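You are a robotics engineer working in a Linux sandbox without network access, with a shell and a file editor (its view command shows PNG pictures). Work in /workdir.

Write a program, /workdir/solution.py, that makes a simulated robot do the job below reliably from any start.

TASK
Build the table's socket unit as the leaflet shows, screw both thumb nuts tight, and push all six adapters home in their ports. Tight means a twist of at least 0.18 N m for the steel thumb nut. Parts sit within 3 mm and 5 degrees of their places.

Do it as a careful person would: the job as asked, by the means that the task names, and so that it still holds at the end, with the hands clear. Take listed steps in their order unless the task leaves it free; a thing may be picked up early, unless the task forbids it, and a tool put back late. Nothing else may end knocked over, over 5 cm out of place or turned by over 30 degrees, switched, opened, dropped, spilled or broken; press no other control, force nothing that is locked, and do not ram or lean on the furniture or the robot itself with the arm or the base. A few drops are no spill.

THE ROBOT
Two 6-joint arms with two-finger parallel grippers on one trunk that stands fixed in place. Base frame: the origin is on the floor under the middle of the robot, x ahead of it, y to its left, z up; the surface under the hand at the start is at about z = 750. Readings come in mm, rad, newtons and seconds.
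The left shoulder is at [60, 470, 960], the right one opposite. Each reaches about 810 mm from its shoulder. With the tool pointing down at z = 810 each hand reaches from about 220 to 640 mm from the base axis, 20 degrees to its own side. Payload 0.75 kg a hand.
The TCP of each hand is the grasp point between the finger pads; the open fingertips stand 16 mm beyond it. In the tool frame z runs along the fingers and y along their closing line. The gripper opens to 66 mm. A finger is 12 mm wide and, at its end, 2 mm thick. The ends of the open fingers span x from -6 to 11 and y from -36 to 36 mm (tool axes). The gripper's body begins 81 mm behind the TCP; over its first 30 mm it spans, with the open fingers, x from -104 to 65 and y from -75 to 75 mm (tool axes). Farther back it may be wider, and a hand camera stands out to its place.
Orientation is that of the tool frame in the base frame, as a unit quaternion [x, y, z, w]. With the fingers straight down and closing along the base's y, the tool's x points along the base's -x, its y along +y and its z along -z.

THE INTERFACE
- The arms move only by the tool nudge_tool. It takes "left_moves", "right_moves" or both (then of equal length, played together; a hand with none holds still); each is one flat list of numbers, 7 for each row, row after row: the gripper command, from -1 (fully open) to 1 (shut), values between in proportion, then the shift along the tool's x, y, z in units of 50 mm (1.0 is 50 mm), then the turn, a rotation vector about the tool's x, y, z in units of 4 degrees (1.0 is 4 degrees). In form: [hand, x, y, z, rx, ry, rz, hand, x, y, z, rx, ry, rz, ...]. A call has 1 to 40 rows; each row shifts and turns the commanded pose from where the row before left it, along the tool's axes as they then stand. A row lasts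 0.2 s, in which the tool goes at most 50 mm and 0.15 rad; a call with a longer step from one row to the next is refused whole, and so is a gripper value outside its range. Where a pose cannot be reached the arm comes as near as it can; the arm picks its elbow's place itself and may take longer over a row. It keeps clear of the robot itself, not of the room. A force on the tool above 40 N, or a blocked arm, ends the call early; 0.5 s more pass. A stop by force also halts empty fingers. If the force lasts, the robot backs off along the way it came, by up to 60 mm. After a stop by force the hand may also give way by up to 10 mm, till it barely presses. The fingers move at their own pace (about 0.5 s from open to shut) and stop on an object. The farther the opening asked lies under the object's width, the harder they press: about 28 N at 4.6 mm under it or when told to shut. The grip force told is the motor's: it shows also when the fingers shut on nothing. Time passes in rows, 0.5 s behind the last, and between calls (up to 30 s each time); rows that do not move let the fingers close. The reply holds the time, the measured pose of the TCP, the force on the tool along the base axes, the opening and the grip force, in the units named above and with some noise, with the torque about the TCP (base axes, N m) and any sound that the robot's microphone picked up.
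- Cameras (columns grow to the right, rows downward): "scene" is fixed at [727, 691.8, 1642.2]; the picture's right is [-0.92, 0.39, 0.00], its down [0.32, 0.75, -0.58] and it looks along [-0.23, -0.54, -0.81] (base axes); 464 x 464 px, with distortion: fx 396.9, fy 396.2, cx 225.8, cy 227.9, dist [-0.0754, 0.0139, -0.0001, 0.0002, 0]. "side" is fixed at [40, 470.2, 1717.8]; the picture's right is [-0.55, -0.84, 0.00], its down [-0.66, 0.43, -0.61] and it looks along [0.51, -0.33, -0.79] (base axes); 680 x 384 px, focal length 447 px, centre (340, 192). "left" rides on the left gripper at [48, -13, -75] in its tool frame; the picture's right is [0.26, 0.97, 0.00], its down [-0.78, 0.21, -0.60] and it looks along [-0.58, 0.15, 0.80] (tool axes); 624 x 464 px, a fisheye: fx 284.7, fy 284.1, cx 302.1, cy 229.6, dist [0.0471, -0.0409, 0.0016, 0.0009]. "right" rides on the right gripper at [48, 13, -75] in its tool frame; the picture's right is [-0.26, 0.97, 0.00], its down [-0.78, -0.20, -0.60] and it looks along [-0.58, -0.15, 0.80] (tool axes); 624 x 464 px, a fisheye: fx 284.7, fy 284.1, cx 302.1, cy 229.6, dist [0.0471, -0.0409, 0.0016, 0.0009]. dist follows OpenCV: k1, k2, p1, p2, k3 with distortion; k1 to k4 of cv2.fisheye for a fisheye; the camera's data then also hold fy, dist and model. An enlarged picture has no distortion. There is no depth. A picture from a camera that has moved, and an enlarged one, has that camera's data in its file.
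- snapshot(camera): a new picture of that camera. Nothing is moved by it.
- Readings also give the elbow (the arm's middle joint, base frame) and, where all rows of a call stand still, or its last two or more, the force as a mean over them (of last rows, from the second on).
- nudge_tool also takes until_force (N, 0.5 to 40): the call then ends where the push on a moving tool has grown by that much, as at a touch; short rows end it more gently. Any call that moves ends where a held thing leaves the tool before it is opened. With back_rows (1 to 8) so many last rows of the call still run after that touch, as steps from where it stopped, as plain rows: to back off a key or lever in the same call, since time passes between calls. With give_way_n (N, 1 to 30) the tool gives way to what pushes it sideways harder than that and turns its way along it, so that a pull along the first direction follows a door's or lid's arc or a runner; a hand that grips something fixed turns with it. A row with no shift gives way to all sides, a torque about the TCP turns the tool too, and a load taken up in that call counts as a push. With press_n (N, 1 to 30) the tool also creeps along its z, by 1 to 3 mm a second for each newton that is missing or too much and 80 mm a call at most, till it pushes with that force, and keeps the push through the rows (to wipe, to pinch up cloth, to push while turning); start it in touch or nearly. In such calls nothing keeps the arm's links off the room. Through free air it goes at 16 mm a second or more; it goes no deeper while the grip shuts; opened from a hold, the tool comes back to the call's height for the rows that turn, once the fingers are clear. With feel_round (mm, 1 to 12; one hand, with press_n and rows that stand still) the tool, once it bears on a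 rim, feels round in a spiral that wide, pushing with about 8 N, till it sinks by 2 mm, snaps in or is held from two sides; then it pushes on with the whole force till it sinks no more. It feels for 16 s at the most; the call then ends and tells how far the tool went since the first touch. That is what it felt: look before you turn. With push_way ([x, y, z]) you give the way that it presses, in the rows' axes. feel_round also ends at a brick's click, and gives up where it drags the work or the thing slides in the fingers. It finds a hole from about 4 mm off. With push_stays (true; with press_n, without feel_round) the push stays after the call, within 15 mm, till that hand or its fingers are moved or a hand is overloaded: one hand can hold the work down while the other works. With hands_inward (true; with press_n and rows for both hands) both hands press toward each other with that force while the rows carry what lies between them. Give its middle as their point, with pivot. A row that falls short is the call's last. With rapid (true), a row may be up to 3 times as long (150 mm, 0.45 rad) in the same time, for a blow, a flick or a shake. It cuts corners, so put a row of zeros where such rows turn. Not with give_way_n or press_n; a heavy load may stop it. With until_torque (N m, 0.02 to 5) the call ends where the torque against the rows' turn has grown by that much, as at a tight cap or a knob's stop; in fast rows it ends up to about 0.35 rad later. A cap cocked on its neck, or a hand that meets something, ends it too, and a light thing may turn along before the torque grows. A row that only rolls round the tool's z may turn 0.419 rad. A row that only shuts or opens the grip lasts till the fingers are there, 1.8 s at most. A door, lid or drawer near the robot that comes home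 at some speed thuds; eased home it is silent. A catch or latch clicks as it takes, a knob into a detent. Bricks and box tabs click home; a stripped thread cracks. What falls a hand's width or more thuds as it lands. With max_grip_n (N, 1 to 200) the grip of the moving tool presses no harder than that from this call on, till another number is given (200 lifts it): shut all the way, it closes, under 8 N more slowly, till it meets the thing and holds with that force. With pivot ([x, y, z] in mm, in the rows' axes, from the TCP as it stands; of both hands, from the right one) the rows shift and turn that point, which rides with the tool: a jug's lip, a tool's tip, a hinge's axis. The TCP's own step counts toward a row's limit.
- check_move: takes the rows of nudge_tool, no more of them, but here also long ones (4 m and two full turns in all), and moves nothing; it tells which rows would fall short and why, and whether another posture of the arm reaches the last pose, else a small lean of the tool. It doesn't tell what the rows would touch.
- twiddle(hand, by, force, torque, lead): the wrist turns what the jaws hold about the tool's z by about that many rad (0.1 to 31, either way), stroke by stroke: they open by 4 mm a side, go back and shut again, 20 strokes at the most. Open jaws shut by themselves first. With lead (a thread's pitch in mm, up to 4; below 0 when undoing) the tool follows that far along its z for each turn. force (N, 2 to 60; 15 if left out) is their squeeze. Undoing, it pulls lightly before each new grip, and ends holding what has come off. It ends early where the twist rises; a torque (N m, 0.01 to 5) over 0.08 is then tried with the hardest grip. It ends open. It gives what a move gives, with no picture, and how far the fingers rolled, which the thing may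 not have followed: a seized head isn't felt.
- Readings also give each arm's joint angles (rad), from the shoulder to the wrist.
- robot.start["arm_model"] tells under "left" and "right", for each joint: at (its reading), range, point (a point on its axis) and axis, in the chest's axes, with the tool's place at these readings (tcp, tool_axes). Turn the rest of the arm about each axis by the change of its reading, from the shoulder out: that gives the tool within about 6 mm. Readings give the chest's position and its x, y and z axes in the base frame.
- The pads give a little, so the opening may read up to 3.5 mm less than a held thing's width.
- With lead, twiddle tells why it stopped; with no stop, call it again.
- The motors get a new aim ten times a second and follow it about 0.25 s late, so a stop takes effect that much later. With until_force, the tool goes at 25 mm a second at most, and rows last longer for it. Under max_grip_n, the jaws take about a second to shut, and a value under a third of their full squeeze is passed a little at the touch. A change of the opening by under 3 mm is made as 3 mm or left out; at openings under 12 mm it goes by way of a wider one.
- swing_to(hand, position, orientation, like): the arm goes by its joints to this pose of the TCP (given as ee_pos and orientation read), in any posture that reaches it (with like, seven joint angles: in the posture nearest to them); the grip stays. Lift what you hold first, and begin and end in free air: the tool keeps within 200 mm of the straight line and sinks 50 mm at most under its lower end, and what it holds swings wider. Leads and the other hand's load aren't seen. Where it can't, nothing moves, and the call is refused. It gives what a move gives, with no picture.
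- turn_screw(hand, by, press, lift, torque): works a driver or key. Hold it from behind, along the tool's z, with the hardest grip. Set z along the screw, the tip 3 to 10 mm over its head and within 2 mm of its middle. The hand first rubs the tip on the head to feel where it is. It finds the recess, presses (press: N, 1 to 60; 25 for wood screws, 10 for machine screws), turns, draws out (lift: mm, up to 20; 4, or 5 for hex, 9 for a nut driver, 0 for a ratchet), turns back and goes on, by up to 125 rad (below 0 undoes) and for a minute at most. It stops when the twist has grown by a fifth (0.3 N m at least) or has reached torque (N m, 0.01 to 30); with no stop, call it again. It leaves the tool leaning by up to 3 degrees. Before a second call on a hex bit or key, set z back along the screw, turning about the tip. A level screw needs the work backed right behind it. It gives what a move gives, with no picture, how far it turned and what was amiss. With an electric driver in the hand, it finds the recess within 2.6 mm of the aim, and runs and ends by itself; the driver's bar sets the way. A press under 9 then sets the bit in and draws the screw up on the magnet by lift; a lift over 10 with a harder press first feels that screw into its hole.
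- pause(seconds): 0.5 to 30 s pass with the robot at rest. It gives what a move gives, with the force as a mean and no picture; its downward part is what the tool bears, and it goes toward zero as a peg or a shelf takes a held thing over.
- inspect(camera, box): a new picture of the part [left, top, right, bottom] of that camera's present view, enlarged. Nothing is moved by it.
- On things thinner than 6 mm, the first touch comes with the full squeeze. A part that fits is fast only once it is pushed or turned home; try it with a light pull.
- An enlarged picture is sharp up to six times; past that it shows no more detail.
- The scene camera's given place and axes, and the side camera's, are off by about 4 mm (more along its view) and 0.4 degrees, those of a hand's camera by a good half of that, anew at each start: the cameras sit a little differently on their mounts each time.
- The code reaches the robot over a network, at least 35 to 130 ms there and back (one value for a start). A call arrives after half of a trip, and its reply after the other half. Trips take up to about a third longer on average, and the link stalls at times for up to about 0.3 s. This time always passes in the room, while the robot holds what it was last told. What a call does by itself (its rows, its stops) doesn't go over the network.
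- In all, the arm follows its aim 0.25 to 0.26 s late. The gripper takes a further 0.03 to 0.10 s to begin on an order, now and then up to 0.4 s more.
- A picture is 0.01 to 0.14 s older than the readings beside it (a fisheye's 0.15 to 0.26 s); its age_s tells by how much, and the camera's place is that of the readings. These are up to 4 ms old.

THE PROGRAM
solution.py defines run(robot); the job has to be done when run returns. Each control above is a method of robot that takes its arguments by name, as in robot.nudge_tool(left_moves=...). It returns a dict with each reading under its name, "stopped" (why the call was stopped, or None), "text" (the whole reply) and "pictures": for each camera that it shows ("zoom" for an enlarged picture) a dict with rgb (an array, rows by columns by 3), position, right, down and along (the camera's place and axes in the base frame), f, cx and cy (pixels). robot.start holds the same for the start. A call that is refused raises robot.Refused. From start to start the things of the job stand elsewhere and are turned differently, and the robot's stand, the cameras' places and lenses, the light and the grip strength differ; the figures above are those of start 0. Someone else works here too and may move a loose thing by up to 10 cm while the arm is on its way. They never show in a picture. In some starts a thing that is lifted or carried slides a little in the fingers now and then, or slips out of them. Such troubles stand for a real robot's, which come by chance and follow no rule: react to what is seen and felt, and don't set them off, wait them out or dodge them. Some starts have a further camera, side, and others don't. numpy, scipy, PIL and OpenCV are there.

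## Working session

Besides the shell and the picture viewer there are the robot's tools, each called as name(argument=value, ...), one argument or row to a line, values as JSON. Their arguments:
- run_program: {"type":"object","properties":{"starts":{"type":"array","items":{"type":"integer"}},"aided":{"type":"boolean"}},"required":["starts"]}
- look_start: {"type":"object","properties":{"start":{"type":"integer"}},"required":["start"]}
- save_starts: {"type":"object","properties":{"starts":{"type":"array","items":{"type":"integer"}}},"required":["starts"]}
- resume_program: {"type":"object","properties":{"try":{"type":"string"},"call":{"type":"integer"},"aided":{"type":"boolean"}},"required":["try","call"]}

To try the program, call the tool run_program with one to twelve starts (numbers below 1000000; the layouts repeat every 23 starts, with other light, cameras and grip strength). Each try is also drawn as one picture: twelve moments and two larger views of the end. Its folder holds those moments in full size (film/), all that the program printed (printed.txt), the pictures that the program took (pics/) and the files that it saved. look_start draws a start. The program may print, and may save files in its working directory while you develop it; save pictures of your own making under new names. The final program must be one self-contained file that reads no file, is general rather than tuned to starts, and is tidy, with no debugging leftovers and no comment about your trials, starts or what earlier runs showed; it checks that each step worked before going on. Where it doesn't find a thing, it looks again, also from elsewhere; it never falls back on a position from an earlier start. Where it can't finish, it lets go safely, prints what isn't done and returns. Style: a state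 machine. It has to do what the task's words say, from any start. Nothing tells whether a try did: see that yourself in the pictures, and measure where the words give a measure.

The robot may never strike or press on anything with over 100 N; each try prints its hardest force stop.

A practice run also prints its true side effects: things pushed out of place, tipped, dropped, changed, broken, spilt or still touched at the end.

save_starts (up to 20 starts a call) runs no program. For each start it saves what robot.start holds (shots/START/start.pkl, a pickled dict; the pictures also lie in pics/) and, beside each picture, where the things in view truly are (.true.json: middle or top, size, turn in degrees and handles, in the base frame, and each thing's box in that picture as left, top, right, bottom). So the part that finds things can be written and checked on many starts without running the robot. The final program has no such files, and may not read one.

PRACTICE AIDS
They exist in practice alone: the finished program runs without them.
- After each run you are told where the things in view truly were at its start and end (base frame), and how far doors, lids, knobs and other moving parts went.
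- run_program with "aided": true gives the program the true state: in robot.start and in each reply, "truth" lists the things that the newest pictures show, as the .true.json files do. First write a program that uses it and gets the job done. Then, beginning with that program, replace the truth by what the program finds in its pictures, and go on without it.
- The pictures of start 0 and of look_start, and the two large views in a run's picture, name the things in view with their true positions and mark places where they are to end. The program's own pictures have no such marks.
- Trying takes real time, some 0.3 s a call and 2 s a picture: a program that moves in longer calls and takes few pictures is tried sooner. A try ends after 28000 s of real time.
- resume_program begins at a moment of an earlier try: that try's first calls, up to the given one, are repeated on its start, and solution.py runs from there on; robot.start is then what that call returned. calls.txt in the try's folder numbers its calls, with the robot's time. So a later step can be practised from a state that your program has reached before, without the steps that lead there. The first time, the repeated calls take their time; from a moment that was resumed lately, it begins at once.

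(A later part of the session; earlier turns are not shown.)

```bash
cd /workdir; ls -la . src dev; wc -l src/* dev/*.py
```

```text
.:
total 56
drwxr-xr-x  9 agent agent 4096 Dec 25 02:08 .
drwxr-xr-x 22 root  root  4096 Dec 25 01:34 ..
-rw-r--r--  1 agent agent  207 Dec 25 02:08 build.py
drwxr-xr-x  3 agent agent 4096 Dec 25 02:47 dev
-rw-r--r--  1 agent agent  587 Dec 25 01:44 lt.py
-rw-r--r--  1 agent agent  625 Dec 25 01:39 montage.py
drwxr-xr-x  2 agent agent 4096 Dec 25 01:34 pics
drwxr-xr-x 21 agent agent 4096 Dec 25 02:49 runs
drwxr-xr-x 27 agent agent 4096 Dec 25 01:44 shots
-rw-r--r--  1 agent agent 2074 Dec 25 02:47 solution.py
drwxr-xr-x  2 agent agent 4096 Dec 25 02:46 src
drwxr-xr-x  3 agent agent 4096 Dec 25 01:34 start0
drwxr-xr-x  2 agent agent 4096 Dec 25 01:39 v

dev:
total 868
drwxr-xr-x 3 agent agent   4096 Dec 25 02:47 .
drwxr-xr-x 9 agent agent   4096 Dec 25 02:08 ..
drwxr-xr-x 2 agent agent   4096 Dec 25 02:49 __pycache__
-rw-r--r-- 1 agent agent   4122 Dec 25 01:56 ba.py
-rw-r--r-- 1 agent agent  24099 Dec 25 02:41 c1.pkl
-rw-r--r-- 1 agent agent   1244 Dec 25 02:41 c1.py
-rw-r--r-- 1 agent agent   3909 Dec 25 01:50 dl.py
-rw-r--r-- 1 agent agent   2000 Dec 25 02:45 dv.py
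-rw-r--r-- 1 agent agent   2529 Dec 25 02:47 ex.py
-rw-r--r-- 1 agent agent   1544 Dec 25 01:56 g1.pkl
-rw-r--r-- 1 agent agent   4342 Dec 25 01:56 g1.py
-rw-r--r-- 1 agent agent   1822 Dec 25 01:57 g2.pkl
-rw-r--r-- 1 agent agent   2624 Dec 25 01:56 g2.py
-rw-r--r-- 1 agent agent   5840 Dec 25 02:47 hz.py
-rw-r--r-- 1 agent agent   1590 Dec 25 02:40 m1.py
-rw-r--r-- 1 agent agent   3315 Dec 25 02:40 m2.py
-rw-r--r-- 1 agent agent   2319 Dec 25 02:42 m3.py
-rw-r--r-- 1 agent agent   2569 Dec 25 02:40 meas.py
-rw-r--r-- 1 agent agent   1865 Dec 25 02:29 mock.py
-rw-r--r-- 1 agent agent    764 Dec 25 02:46 p1.py
-rw-r--r-- 1 agent agent    343 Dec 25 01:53 show.py
-rw-r--r-- 1 agent agent  62183 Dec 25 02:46 sol.py
-rw-r--r-- 1 agent agent    521 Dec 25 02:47 sp.py
-rw-r--r-- 1 agent agent 473332 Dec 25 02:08 t1.pkl
-rw-r--r-- 1 agent agent   1081 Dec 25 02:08 t1.py
-rw-r--r-- 1 agent agent   2264 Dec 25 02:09 t2.py
-rw-r--r-- 1 agent agent   2635 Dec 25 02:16 t3.py
-rw-r--r-- 1 agent agent 192177 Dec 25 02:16 t4.pkl
-rw-r--r-- 1 agent agent    677 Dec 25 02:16 t4.py
-rw-r--r-- 1 agent agent     67 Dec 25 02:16 t5.py
-rw-r--r-- 1 agent agent   1017 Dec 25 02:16 t6.py
-rw-r--r-- 1 agent agent    792 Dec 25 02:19 t7.py
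-rw-r--r-- 1 agent agent   2985 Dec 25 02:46 world.py

src:
total 92
drwxr-xr-x 2 agent agent  4096 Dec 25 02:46 .
drwxr-xr-x 9 agent agent  4096 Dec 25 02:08 ..
-rw-r--r-- 1 agent agent   242 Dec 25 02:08 00_head.py
-rw-r--r-- 1 agent agent  2819 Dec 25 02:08 10_geometry.py
-rw-r--r-- 1 agent agent 10636 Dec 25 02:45 20_shapes.py
-rw-r--r-- 1 agent agent 12596 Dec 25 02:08 30_vision.py
-rw-r--r-- 1 agent agent 17640 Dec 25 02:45 40_arm.py
-rw-r--r-- 1 agent agent  6226 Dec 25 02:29 50_room.py
-rw-r--r-- 1 agent agent  3156 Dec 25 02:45 55_things.py
-rw-r--r-- 1 agent agent  4166 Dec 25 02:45 60_plan.py
-rw-r--r-- 1 agent agent  4686 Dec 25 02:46 70_bench.py
     9 src/00_head.py
   115 src/10_geometry.py
   222 src/20_shapes.py
   240 src/30_vision.py
   353 src/40_arm.py
   133 src/50_room.py
    70 src/55_things.py
    83 src/60_plan.py
   100 src/70_bench.py
    60 dev/ba.py
    11 dev/c1.py
    77 dev/dl.py
    30 dev/dv.py
    34 dev/ex.py
    43 dev/g1.py
    43 dev/g2.py
   105 dev/hz.py
    22 dev/m1.py
    37 dev/m2.py
    27 dev/m3.py
    39 dev/meas.py
    29 dev/mock.py
    12 dev/p1.py
     7 dev/show.py
  1341 dev/sol.py
    10 dev/sp.py
    20 dev/t1.py
    40 dev/t2.py
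    39 dev/t3.py
    12 dev/t4.py
     3 dev/t5.py
    18 dev/t6.py
    14 dev/t7.py
    40 dev/world.py
  3438 total
```

```bash
cd /workdir; cat src/00_head.py src/10_geometry.py src/20_shapes.py
```

```text
"""Builds the table socket unit."""
import itertools
from collections import namedtuple

import cv2
import numpy as np
from scipy.optimize import least_squares
from scipy.spatial import ConvexHull
from scipy.spatial.transform import Rotation
# ---------------------------------------------------------------- geometry

X, Y, Z = np.eye(3)
rad = np.radians


def rot(vector):
    return cv2.Rodrigues(np.asarray(vector, float))[0]


def rotvec(matrix):
    return Rotation.from_matrix(matrix[:3, :3]).as_rotvec()


def frame(rotation=None, origin=(0, 0, 0)):
    pose = np.eye(4)
    if rotation is not None:
        pose[:3, :3] = rotation
    pose[:3, 3] = origin
    return pose


def shift(x=0.0, y=0.0, z=0.0):
    return frame(None, (x, y, z))


def turn(axis, angle):
    return frame(rot(np.asarray(axis) * angle))


def inverse(pose):
    return frame(pose[:3, :3].T, -pose[:3, :3].T @ pose[:3, 3])


def apply(pose, points):
    return np.asarray(points, float) @ pose[:3, :3].T + pose[:3, 3]


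def moved(pose, step):
    """The pose carried along a step given in the outer axes."""
    return shift(*step) @ pose


def unit(vector):
    return vector / (np.linalg.norm(vector, axis=-1, keepdims=True) + 1e-12)


def norm(vector):
    return float(np.linalg.norm(vector))


def wrap(angle):
    return (angle + np.pi) % (2 * np.pi) - np.pi


def heading(vector):
    return np.arctan2(vector[1], vector[0])


def angle_between(a, b):
    return float(np.arccos(np.clip(unit(a) @ unit(b), -1, 1)))


def small_move(twist):
    """The pose change for six numbers: a rotation vector, then a shift."""
    return frame(rot(twist[:3]), twist[3:])


def twist_of(pose):
    return np.r_[rotvec(pose), pose[:3, 3]]


def adjoint(pose):
    """Carries twists from the pose's own axes into the outer ones."""
    rotation, (x, y, z) = pose[:3, :3], pose[:3, 3]
    out = np.zeros((6, 6))
    out[:3, :3] = out[3:, 3:] = rotation
    out[3:, :3] = np.array([[0, -z, y], [z, 0, -x], [-y, x, 0]]) @ rotation
    return out


def spread(pose, degrees, mm):
    """Covariance, in the outer axes, of an error about and along a pose's own axes."""
    columns = adjoint(pose) * np.r_[rad(degrees) * np.ones(3), mm * np.ones(3)]
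    return columns @ columns.T


def carried(pose, covariance):
    columns = adjoint(pose)
    return columns @ covariance @ columns.T


def between(a, b, part):
    """The pose that lies this part of the way from a to b."""
    step = inverse(a) @ b
    return a @ frame(rot(rotvec(step) * part), step[:3, 3] * part)


def box_corners(low, high):
    return np.array(list(itertools.product(*zip(low, high))), float)


def hull_planes(points, margin=0.0):
    """Rows (normal, offset) of the convex hull; inside, normal . x + offset < 0."""
    planes = np.unique(np.round(ConvexHull(points).equations, 5), axis=0)
    planes[:, 3] -= margin
    return planes


def box_planes(low, high):
    return np.r_[np.c_[-np.eye(3), low], np.c_[np.eye(3), -np.asarray(high, float)]]


def planes_in(pose, planes):
    return planes @ inverse(pose)
# ---------------------------------------------------------------- shapes of the things

HUES = {"red": 358, "orange": 24, "yellow": 48, "green": 128, "blue": 218}
TINTS = ["any", "dark", "light", *HUES]


class Shape:
    """A thing as the cameras see it: points along its edges, and the solids that hide them."""

    def __init__(self, spacing):
        self.spacing = spacing
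        self.solids = []
        self.boxes = []
        self._rows = []

    def _add(self, point, along, face_a, face_b, radius, flat, tint):
        self._rows.append(np.r_[point, unit(along), face_a, face_b, radius, flat, TINTS.index(tint)])

    def edge(self, a, b, face_a, face_b, tint="any", radius=0.0, flat=False, trim=0.0):
        """An edge between two faces. A flat one is the border of a mark: face_b points out of it."""
        a, b = np.array(a, float), np.array(b, float)
        a, b = a + trim * unit(b - a), b - trim * unit(b - a)
        count = max(2, round(norm(b - a) / self.spacing))
        for k in range(count):
            self._add(a + (b - a) * (k + 0.5) / count, b - a, face_a, face_b, radius, flat, tint)

    def mark(self, x, y, half_x, half_y, z, tint="any", trim=0.3):
        """A rectangle on a face that looks up."""
        for side in (-1, 1):
            self.edge((x - half_x, y + side * half_y, z), (x + half_x, y + side * half_y, z),
                      Z, side * Y, tint, flat=True, trim=trim)
            self.edge((x + side * half_x, y - half_y, z), (x + side * half_x, y + half_y, z),
                      Z, side * X, tint, flat=True, trim=trim)

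    def ring(self, x, y, z, radius, tint="any", count=12, face=Z, flat=True):
        for angle in np.arange(count) * 2 * np.pi / count:
            out = np.array([np.cos(angle), np.sin(angle), 0])
            self._add(np.array([x, y, z]) + radius * out, np.cross(Z, out), face, out, 0, flat, tint)

    def rod(self, x, y, z0, z1, radius, tint="any", solid=True):
        """The two outlines of an upright cylinder."""
        for side in (-1, 1):
            self.edge((x, y, z0), (x, y, z1), 0 * Z, 0 * Z, tint, radius=side * radius)
        if solid:
            self.solid((x - 0.7 * radius, y - 0.7 * radius, z0), (x + 0.7 * radius, y + 0.7 * radius, z1))

    def band(self, width, depth, z0, z1, radius, tint):
        """A stripe round an upright box of that tint."""
        x, y = width / 2, depth / 2
        for (z, out), side in itertools.product(((z0, Z), (z1, -Z)), (-1, 1)):
            self.edge((radius - x, side * y, z), (x - radius, side * y, z), side * Y, out, tint, flat=True)
            self.edge((side * x, radius - y, z), (side * x, y - radius, z), side * X, out, tint, flat=True)

    def solid(self, low, high):
        self.solids.append(box_planes(np.add(low, 0.05), np.subtract(high, 0.05)))

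    def block(self, low, high, tint="any", radius=0.0, foot=True):
        """A box whose edges are rounded by radius."""
        limits = np.array([np.add(low, radius), np.subtract(high, radius)], float)
        for along in range(3):
            first, second = (along + 1) % 3, (along + 2) % 3
            for i, j in itertools.product((0, 1), repeat=2):
                face_a, face_b = np.eye(3)[first] * (2 * i - 1), np.eye(3)[second] * (2 * j - 1)
                if foot or min(face_a[2], face_b[2]) >= 0:
                    ends = limits.copy()
                    ends[:, first], ends[:, second] = limits[i, first], limits[j, second]
                    self.edge(ends[0], ends[1], face_a, face_b, tint, radius, trim=0.5)
        self.solid(np.add(low, 0.45 * radius), np.subtract(high, 0.45 * radius))
        self.boxes.append((np.array(low, float), np.array(high, float)))

    def done(self):
        rows = np.array(self._rows)
        self.points, self.along = rows[:, 0:3], rows[:, 3:6]
        self.face_a, self.face_b = rows[:, 6:9], rows[:, 9:12]
        self.radius, self.flat, self.tint = rows[:, 12], rows[:, 13] > 0, rows[:, 14].astype(int)
        return self

    def seen_from(self, eye):
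        """The edges that face an eye: points, their ways, outward ways, tints, and which are creases."""
        view = unit(eye - self.points)
        a, b = (self.face_a * view).sum(1), (self.face_b * view).sum(1)
        rod = ~self.face_a.any(1)
        crease = (a > 0) & (b > 0) & ~self.flat
        keep = np.where(self.flat, a > 0.12, np.maximum(a, b) > 0.03) | rod
        keep &= ~(crease & (self.radius > 1.0))
        out = unit(np.cross(self.along, view))
        lean = np.where(self.flat[:, None], self.face_b, self.face_a + self.face_b)
        out *= np.where(rod, np.sign(self.radius), np.sign((out * lean).sum(1)))[:, None]
        offset = np.where(crease[:, None], unit(lean), out)
        points = self.points + offset * np.abs(self.radius)[:, None]
        return points[keep], self.along[keep], out[keep], self.tint[keep], crease[keep]


def hidden(eye, points, solids):
    """Which points have one of the convex solids between them and the eye."""
    out = np.zeros(len(points), bool)
    for planes in solids:
        at_point = points @ planes[:, :3].T + planes[:, 3]
        slope = (planes[:, :3] @ eye + planes[:, 3]) - at_point
        crossing = -at_point / np.where(np.abs(slope) < 1e-9, 1e-9, slope)
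        enter = np.where(slope < 0, crossing, 0).max(1)
        leave = np.where(slope < 0, 1, crossing).min(1)
        out |= np.maximum(enter, 0) < np.minimum(leave, 1)
    return out


# The housing's axes: origin on the table under its middle, x toward the orange bay, z up.
BAYS = {"black": -110.7, "white": -70.8, "red": -21.9, "blue": 18.0, "green": 48.9, "yellow": 79.8,
        "orange": 110.7}
MODULE_WIDTH = {colour: 45.0 if colour in ("white", "red") else 27.0 for colour in BAYS}
RIM, STUD_X, COLLAR_TOP, STUD_TOP = 25.1, 142.9, 37.5, 59.6
LABEL_Y, LABEL_Z = -38.15, 3.6


def housing_shape(bays=True):
    shape = Shape(4.0)
    shape.block((-162.4, -44.8, 0), (162.4, 44.8, 3.3), foot=False)
    shape.block((-153.5, -26.15, 3.3), (153.5, 26.15, RIM), foot=False)
    for colour, x in BAYS.items():
        half = MODULE_WIDTH[colour] / 2
        if bays:
            shape.mark(x, 0, half + 0.7, 23.25, RIM)
        if colour != "black":
            shape.mark(x, LABEL_Y, half - 1.93, 5.1, LABEL_Z, "light" if colour == "white" else colour)
    for x in (-STUD_X, STUD_X):
        shape.rod(x, 0, RIM + 1, COLLAR_TOP, 7.0)
        shape.rod(x, 0, COLLAR_TOP + 4, STUD_TOP - 1, 3.0)
        shape.ring(x, 0, COLLAR_TOP, 7.0)
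    return shape.done()


# A module's axes: origin in the middle of its foot, x along the row of bays.
MODULE_DEPTH, SHOULDER, MODULE_TOP, HEAD_DEPTH = 45.0, 30.0, 42.0, 39.0
PORTS = {"blue": (6.9, 3.5), "green": (8.3, 3.4), "yellow": (7.2, 5.0)}
PIN_X = 9.5


def tint_of(colour):
    return colour if colour in HUES else "any"


def module_shape(colour):
    shape, x, y = Shape(1.5), MODULE_WIDTH[colour] / 2, MODULE_DEPTH / 2
    shape.block((-x, -y, 0), (x, y, SHOULDER), tint_of(colour), 1.8)
    shape.block((2 - x, -HEAD_DEPTH / 2, SHOULDER - 2), (x - 2, HEAD_DEPTH / 2, MODULE_TOP), tint_of(colour), 1.8, False)
    if colour in PORTS:
        shape.mark(0, 0, *PORTS[colour], MODULE_TOP)
    elif colour == "orange":
        shape.ring(0, 0, MODULE_TOP, 2.25, "dark")
    elif colour == "black":
        shape.ring(0, 0, MODULE_TOP + 0.3, 9.1, count=24)
        shape.ring(0, 0, MODULE_TOP + 2.2, 6.9, "red", 24)
    else:
        for side in (-1, 1):
            shape.ring(side * PIN_X, 0, MODULE_TOP, 2.9, "dark", 16)
    return shape.done()


# A plug's axes: origin in the middle of the face that meets the module, z up its body.
Plug = namedtuple("Plug", "width depth height tip")
PLUGS = {"white": Plug(36, 22, 42, 19), "red": Plug(36, 22, 42, 19), "blue": Plug(18, 9, 40, 9),
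         "green": Plug(21, 11, 50, 9), "yellow": Plug(19, 17, 40, 13), "orange": Plug(16, 12, 36, 14)}
CHARGERS = ("white", "red")


def plug_shape(colour):
    shape, (width, depth, height, tip) = Shape(1.3), PLUGS[colour]
    shape.block((-width / 2, -depth / 2, 0), (width / 2, depth / 2, height), tint_of(colour), 3.0)
    shape.band(width + 0.3, depth + 0.3, 0.74 * height - 0.85, 0.74 * height + 0.85, 3.0, tint_of(colour))
    if colour in CHARGERS:
        for side in (-1, 1):
            shape.rod(side * PIN_X, 0, 2.5 - tip, -1, 1.9)
    return shape.done()


# A thumb nut's axes: origin in the middle of its hub's underside, z up through the head.
NUT_RADIUS, NUT_HEIGHT, HUB_RADIUS, HUB_HEIGHT, BORE = 13.0, 16.0, 7.8, 4.5, 3.2


def nut_shape():
    shape = Shape(1.2)
    shape.rod(0, 0, HUB_HEIGHT + 1.5, NUT_HEIGHT - 1.5, NUT_RADIUS - 0.2)
    shape.rod(0, 0, 0.5, HUB_HEIGHT - 0.5, HUB_RADIUS)
    shape.ring(0, 0, NUT_HEIGHT, BORE, "dark", 28)
    shape.ring(0, 0, NUT_HEIGHT - 0.5, NUT_RADIUS - 0.6, count=36, flat=False)
    shape.ring(0, 0, HUB_HEIGHT + 0.5, NUT_RADIUS - 0.6, count=36, face=-Z, flat=False)
    shape.ring(0, 0, 0, HUB_RADIUS, count=20, face=-Z, flat=False)
    shape.boxes.append((np.array([-12.0, -12.0, 0.0]), np.array([12.0, 12.0, NUT_HEIGHT])))
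    return shape.done()


# The hood's axes: like the housing's, with the origin at the level of its lower edges.
HOOD_X, HOOD_Y, HOOD_TOP, HOOD_ROOF, HOOD_WALL = 156.6, 29.5, 20.7, 4.5, 2.3


def hood_shape():
    shape = Shape(3.0)
    shape.block((-HOOD_X, -HOOD_Y, HOOD_TOP - HOOD_ROOF), (HOOD_X, HOOD_Y, HOOD_TOP), foot=False)
    for side in (-1, 1):
        shape.edge((-HOOD_X, side * HOOD_Y, 0), (HOOD_X, side * HOOD_Y, 0), side * Y, -Z, "dark")
        shape.ring(side * STUD_X, 0, HOOD_TOP, 4.0, count=16)
    for colour, x in BAYS.items():
        shape.mark(x, 0, MODULE_WIDTH[colour] / 2 - 1, HEAD_DEPTH / 2 + 1, HOOD_TOP)
    shape.solids = []
    shape.solid((-HOOD_X, -HOOD_Y, 0), (HOOD_X, HOOD_Y, HOOD_TOP))
    shape.boxes = [(np.array([-HOOD_X, -HOOD_Y, 0]), np.array([HOOD_X, HOOD_Y, HOOD_TOP]))]
    return shape.done()


# One finger in the tool's axes, its y counted outward from half the opening.
FINGER_PIECES = [
    [(x, y, z) for xs, ys, z in (((-4.5, 5.5), (0, 2), 16), ((-20, 19), (4.5, 20), -39))
     for x in xs for y in ys],
    [(x, y, z) for xs, ys, z in (((-20, 19), (4.5, 20), -39), ((-24, 28), (5.5, 23), -50),
                                 ((-25, 29), (6, 23), -60), ((-19, 19), (7, 23), -81))
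     for x in xs for y in ys]]
FINGER_SOLIDS = [hull_planes(np.array(piece) * (1, side, 1), 1.5) for side in (-1, 1) for piece in FINGER_PIECES]


def finger_solids(opening):
    sides = (-1, -1, 1, 1)
    return [planes_in(shift(y=side * opening / 2), planes) for side, planes in zip(sides, FINGER_SOLIDS)]
```

```bash
cd /workdir; cat src/30_vision.py
```

```text
# ---------------------------------------------------------------- pictures and edge fitting

class Picture:
    """One picture with its lens. Colours are scaled so that the table top is about (1, 1, 1)."""

    def __init__(self, data, table_colour=None):
        self.f, self.fy = data["f"], data.get("fy", data["f"])
        self.centre = np.array([data["cx"], data["cy"]], float)
        self.lens, self.dist = data.get("model"), data.get("dist")
        axes = np.c_[data["right"], data["down"], data["along"]]
        self.told_pose = frame(Rotation.from_matrix(axes).as_matrix(), data["position"])
        self.pose = self.told_pose
        self.doubt = spread(self.pose, 0.4, 5.0)
        self.blockers = []
        rgb = np.asarray(data["rgb"], np.float32)
        self.table_colour = self._grey(rgb) if table_colour is None else table_colour
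        self.rgb = cv2.GaussianBlur(rgb, (0, 0), 0.6) / self.table_colour
        self.size = np.array(rgb.shape[1::-1])

    @staticmethod
    def _grey(rgb):
        pixels = rgb[::4, ::4].reshape(-1, 3)
        top = pixels.max(1)
        pixels = pixels[(top - pixels.min(1) < 0.22 * top) & (top > 0.55 * np.percentile(top, 97))]
        return np.median(pixels, axis=0).astype(np.float32) if len(pixels) > 50 else np.float32([140] * 3)

    def project(self, points):
        """Pixels of points given in the camera's axes."""
        xy, z = points[..., :2], points[..., 2:]
        if self.lens == "fisheye":
            radius = np.linalg.norm(xy, axis=-1, keepdims=True) + 1e-9
            angle = np.arctan2(radius, z)
            flat = xy / radius * angle * np.polyval([*self.dist[::-1], 1], angle ** 2)
        else:
            flat = xy / np.maximum(z, 1e-3)
            if self.lens:
                flat = flat * np.polyval([*self.dist[1::-1], 1], np.minimum((flat ** 2).sum(-1, keepdims=True), 1))
        return self.centre + flat * (self.f, self.fy)

    def pixels(self, points):
        return self.project(apply(inverse(self.pose), points))

    def rays(self, pixels):
        """Directions of pixels, in the room's axes."""
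        flat = (np.asarray(pixels, float) - self.centre) / (self.f, self.fy)
        bent = np.linalg.norm(flat, axis=-1, keepdims=True) + 1e-9
        true = bent
        if self.lens:
            terms = [*(self.dist[::-1] if self.lens == "fisheye" else self.dist[1::-1]), 1]
            for _ in range(8):
                true = bent / np.polyval(terms, true ** 2)
        angle = true if self.lens == "fisheye" else np.arctan(true)
        return np.concatenate([flat / bent * np.sin(angle), np.cos(angle)], -1) @ self.pose[:3, :3].T

    def on_level(self, pixels, z):
        """Where pixels meet the level z."""
        rays, eye = self.rays(pixels), self.pose[:3, 3]
        return eye + rays * (z - eye[2]) / np.minimum(rays[..., 2:], -0.02)

    def inside(self, pixels, margin=3):
        ok = ((pixels > margin) & (pixels < self.size - 1 - margin)).all(-1)
        if self.lens == "fisheye":
            ok &= np.linalg.norm(pixels - self.centre, axis=-1) < 1.07 * self.f
        return ok

    def shows(self, points, solids=()):
        """Which points of the room lie in the picture with nothing known before them."""
        local = apply(inverse(self.pose), points)
        return ((local[:, 2] > 5) & self.inside(self.project(local))
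                & ~hidden(np.zeros(3), local, self.blockers) & ~hidden(self.pose[:3, 3], points, solids))

    def colours(self, pixels):
        grid = np.asarray(pixels, np.float32)
        flat = grid.reshape(-1, grid.shape[-2], 2)
        return cv2.remap(self.rgb, flat, None, cv2.INTER_LINEAR,
                         borderMode=cv2.BORDER_REPLICATE).reshape(*grid.shape[:-1], 3)


def hue_and_depth(rgb):
    """Hue in degrees, and how deep the colour is (0 for grey)."""
    shape = rgb.shape[:-1]
    hsv = cv2.cvtColor(np.ascontiguousarray(rgb, np.float32).reshape(1, -1, 3), cv2.COLOR_RGB2HSV)[0]
    return hsv[:, 0].reshape(shape), (hsv[:, 1] * hsv[:, 2] / (hsv[:, 2] + 0.08)).reshape(shape)


def likeness(hue, depth, colour):
    """From 0 to 1: how well a hue and depth fit one of the parts' colours."""
    width = 14 if colour in ("red", "orange", "yellow") else 32
    off = np.abs((hue - HUES[colour] + 180) % 360 - 180)
    return np.clip((width - off) / (0.35 * width), 0, 1) * np.clip((depth - 0.14) / 0.14, 0, 1)


def edge_candidates(picture, pixels, normals, tints, creases, window, count=4):
    """Steps in colour along each normal: their offsets in pixels, and their strengths from 0 to 1."""
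    step = 0.5 if window < 6 else 1.0
    reach = np.arange(-window - 3, window + 3.01, step)
    line = pixels[:, None] + reach[None, :, None] * normals[:, None]
    side = normals[:, None, ::-1] * (1.3, -1.3)
    profile = (picture.colours(line - side) + picture.colours(line) + picture.colours(line + side)) / 3
    near, far = round(1 / step), round(2 / step)
    size = profile.shape[1] - 2 * far
    middle, before, after = (profile[:, k:k + size] for k in (far, 0, 2 * far))
    change = np.linalg.norm(profile[:, far + near:far + near + size] - profile[:, far - near:far - near + size], axis=2)
    contrast = change / (0.035 + 0.06 * middle.mean(2))
    strength = contrast ** 2 / (1 + contrast ** 2)
    hue, depth = hue_and_depth(profile)
    for index in np.unique(tints):
        rows, tint = tints == index, TINTS[index]
        if tint in HUES:
            like = likeness(hue[rows], depth[rows], tint)
            inner, outer = like[:, :size], like[:, 2 * far:]
            strength[rows] *= 0.02 + inner * np.where(creases[rows, None], 0.7 * outer, 1 - 0.65 * outer)
        elif tint != "any":
            rises = after[rows].sum(2) > before[rows].sum(2)
            strength[rows] *= np.where(creases[rows, None] | (rises == (tint == "dark")), 1, 0.1)
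    left, mid, right = change[:, :-2], change[:, 1:-1], change[:, 2:]
    strength = np.where((mid > left) & (mid >= right), strength[:, 1:-1], 0)
    offsets = reach[far + 1:-far - 1] + 0.5 * step * (left - right) / np.minimum(left - 2 * mid + right, -1e-6)
    best = np.argsort(-strength, axis=1)[:, :count]
    return np.take_along_axis(offsets, best, 1), np.take_along_axis(strength, best, 1)


Fit = namedtuple("Fit", "pose doubt support count evidence")
Fit.__doc__ = """A fitted pose and its covariance, the share of the edges in view that were found,
their number, and the information that the picture alone gives."""
EDGE_NOISE = 1.5


def fit_shape(picture, shape, pose, doubt, solids=(), tries=40, widest=45.0):
    """Moves a shape from a guessed pose in the room till its edges lie on the picture's.

    doubt is the covariance of the guess against the camera; solids may hide parts of the shape."""
    to_camera = inverse(picture.pose)
    first = local = to_camera @ pose
    columns = np.linalg.cholesky(carried(to_camera, doubt) + np.diag([1e-12] * 3 + [1e-8] * 3))
    blockers = picture.blockers + [planes_in(to_camera, planes) for planes in solids]
    random = np.random.default_rng(0)
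    z, window = np.zeros(6), None
    for stage in range(6):
        eye = inverse(local)[:3, 3]
        points, along, out, tints, creases = shape.seen_from(eye)
        spots = apply(local, points)
        pixels = picture.project(spots)
        keep = (spots[:, 2] > 5) & picture.inside(pixels)
        keep[keep] = ~hidden(eye, points[keep], shape.solids)
        keep[keep] = ~hidden(np.zeros(3), spots[keep], blockers)
        if keep.sum() < 8:
            return Fit(pose, doubt, 0.0, 0, np.zeros((6, 6)))
        spots, pixels, tints, creases = spots[keep], pixels[keep], tints[keep], creases[keep]
        slope = np.stack([picture.project(spots + 0.01 * axis) - pixels for axis in (X, Y, Z)], -1) / 0.01
        way, outward = (np.einsum("nij,nj->ni", slope, v[keep] @ local[:3, :3].T) for v in (along, out))
        normals = unit(way[:, ::-1] * (1, -1))
        normals *= np.where((normals * outward).sum(1) < 0, -1, 1)[:, None]
        pull = np.einsum("ni,nij->nj", normals, slope)
        plain = np.c_[np.cross(spots, pull), pull]
        rows = plain @ columns
        if window is None:
            window = float(np.clip(2.2 * np.percentile(np.linalg.norm(rows, axis=1), 70), 3.0, widest))
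        offsets, strengths = edge_candidates(picture, pixels, normals, tints, creases, window)
        starts = np.zeros((1, 6))
        if window > 5 and stage < 2:
            scale = 1.0 if stage == 0 else window / (2.2 * np.percentile(np.linalg.norm(rows, axis=1), 70))
            starts = np.r_[starts, random.normal(size=(tries, 6)) * min(scale, 1.0)]
        step, weights = settle_edges(rows, offsets, strengths, z, starts, window)
        z = z + step
        local = small_move(columns @ z) @ first
        if window <= 3.0 and stage > 0 and np.abs(rows @ step).max() < 1.0:
            break
        window = max(3.0, window / 2.5)
    information = (rows.T * weights) @ rows / EDGE_NOISE ** 2
    left = columns @ np.linalg.inv(information + np.eye(6)) @ columns.T
    back = adjoint(to_camera)
    evidence = back.T @ ((plain.T * weights) @ plain) @ back / EDGE_NOISE ** 2
    return Fit(picture.pose @ local, carried(picture.pose, left), float(weights.mean()), len(weights), evidence)


def settle_edges(rows, offsets, strengths, z, starts, window):
    """From several starts, the step that lays most edge points on candidates, and each point's weight."""
    steps = starts.copy()
    products = (rows[:, :, None] * rows[:, None, :]).reshape(len(rows), 36)
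    blur = max(window / 3.5, 0.8)
    last = max(window / 12, 0.8)
    while True:
        for _ in range(4):
            miss = offsets[None] - (steps @ rows.T)[:, :, None]
            near = strengths[None] * np.exp(-0.5 * np.minimum((miss / blur) ** 2, 30))
            total = near.sum(2)
            weights = total / (total + 0.15)
            mean_miss = (near * miss).sum(2) / (total + 1e-9)
            noise = max(EDGE_NOISE, 1.5 * blur) ** 2
            normal = (weights @ products).reshape(-1, 6, 6) / noise + np.eye(6)
            pull = (weights * mean_miss) @ rows / noise - (z + steps)
            steps = steps + np.linalg.solve(normal, pull[:, :, None])[:, :, 0]
        scores = np.log1p(np.minimum(total, 1) / 0.3).sum(1) - 1.0 * ((z + steps) ** 2).sum(1)
        order = np.argsort(-scores)
        if blur <= last:
            return steps[order[0]], np.minimum(weights[order[0]] * 1.15, 1)
        steps = steps[order[:max(3, len(order) // 3)]]
        blur = max(blur / 1.8, last)


def colour_blobs(picture, colour, least=6):
    """Patches of one of the parts' colours: (middle pixel, area, pixels) for each."""
    if not hasattr(picture, "hues"):
        picture.hues = hue_and_depth(picture.rgb)
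    mask = (likeness(*picture.hues, colour) > 0.6).astype(np.uint8)
    count, labels, stats, middles = cv2.connectedComponentsWithStats(mask, connectivity=4)
    blobs = []
    for k in range(1, count):
        left, top, width, height, area = stats[k]
        if area >= least:
            rows, cols = np.nonzero(labels[top:top + height, left:left + width] == k)
            blobs.append((middles[k], area, np.c_[cols + left, rows + top]))
    return blobs


def label_rows(picture, table_z):
    """Guesses of the housing's pose from rows of coloured patches that are spaced like its labels."""
    patches = {}
    for colour in HUES:
        spots = [picture.on_level(middle, table_z + LABEL_Z) for middle, _, _ in colour_blobs(picture, colour)]
        patches[colour] = np.array([s[:2] for s in spots if 250 < s[0] < 850 and abs(s[1]) < 500]).reshape(-1, 2)
    guesses = []
    for one, two in itertools.combinations(sorted(HUES, key=BAYS.get), 2):
        for a, b in itertools.product(patches[one], patches[two]):
            way = (b - a) / (BAYS[two] - BAYS[one])
            if not 0.75 < norm(way) < 1.3:
                continue
            misses = [np.linalg.norm(spots - (a + way * (BAYS[colour] - BAYS[one])), axis=1).min(initial=99)
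                      for colour, spots in patches.items()]
            score = sum(max(0.0, 1 - miss / 9) for miss in misses)
            if score > 2.3:
                origin = (a + b) / 2 - unit(way) * (BAYS[one] + BAYS[two]) / 2
                pose = shift(*origin, table_z) @ turn(Z, heading(way)) @ shift(y=-LABEL_Y)
                guesses.append((score, pose))
    kept = []
    for _, pose in sorted(guesses, key=lambda guess: -guess[0]):
        if all(norm(pose[:2, 3] - other[:2, 3]) > 15 for other in kept):
            kept.append(pose)
    return kept[:3]
```

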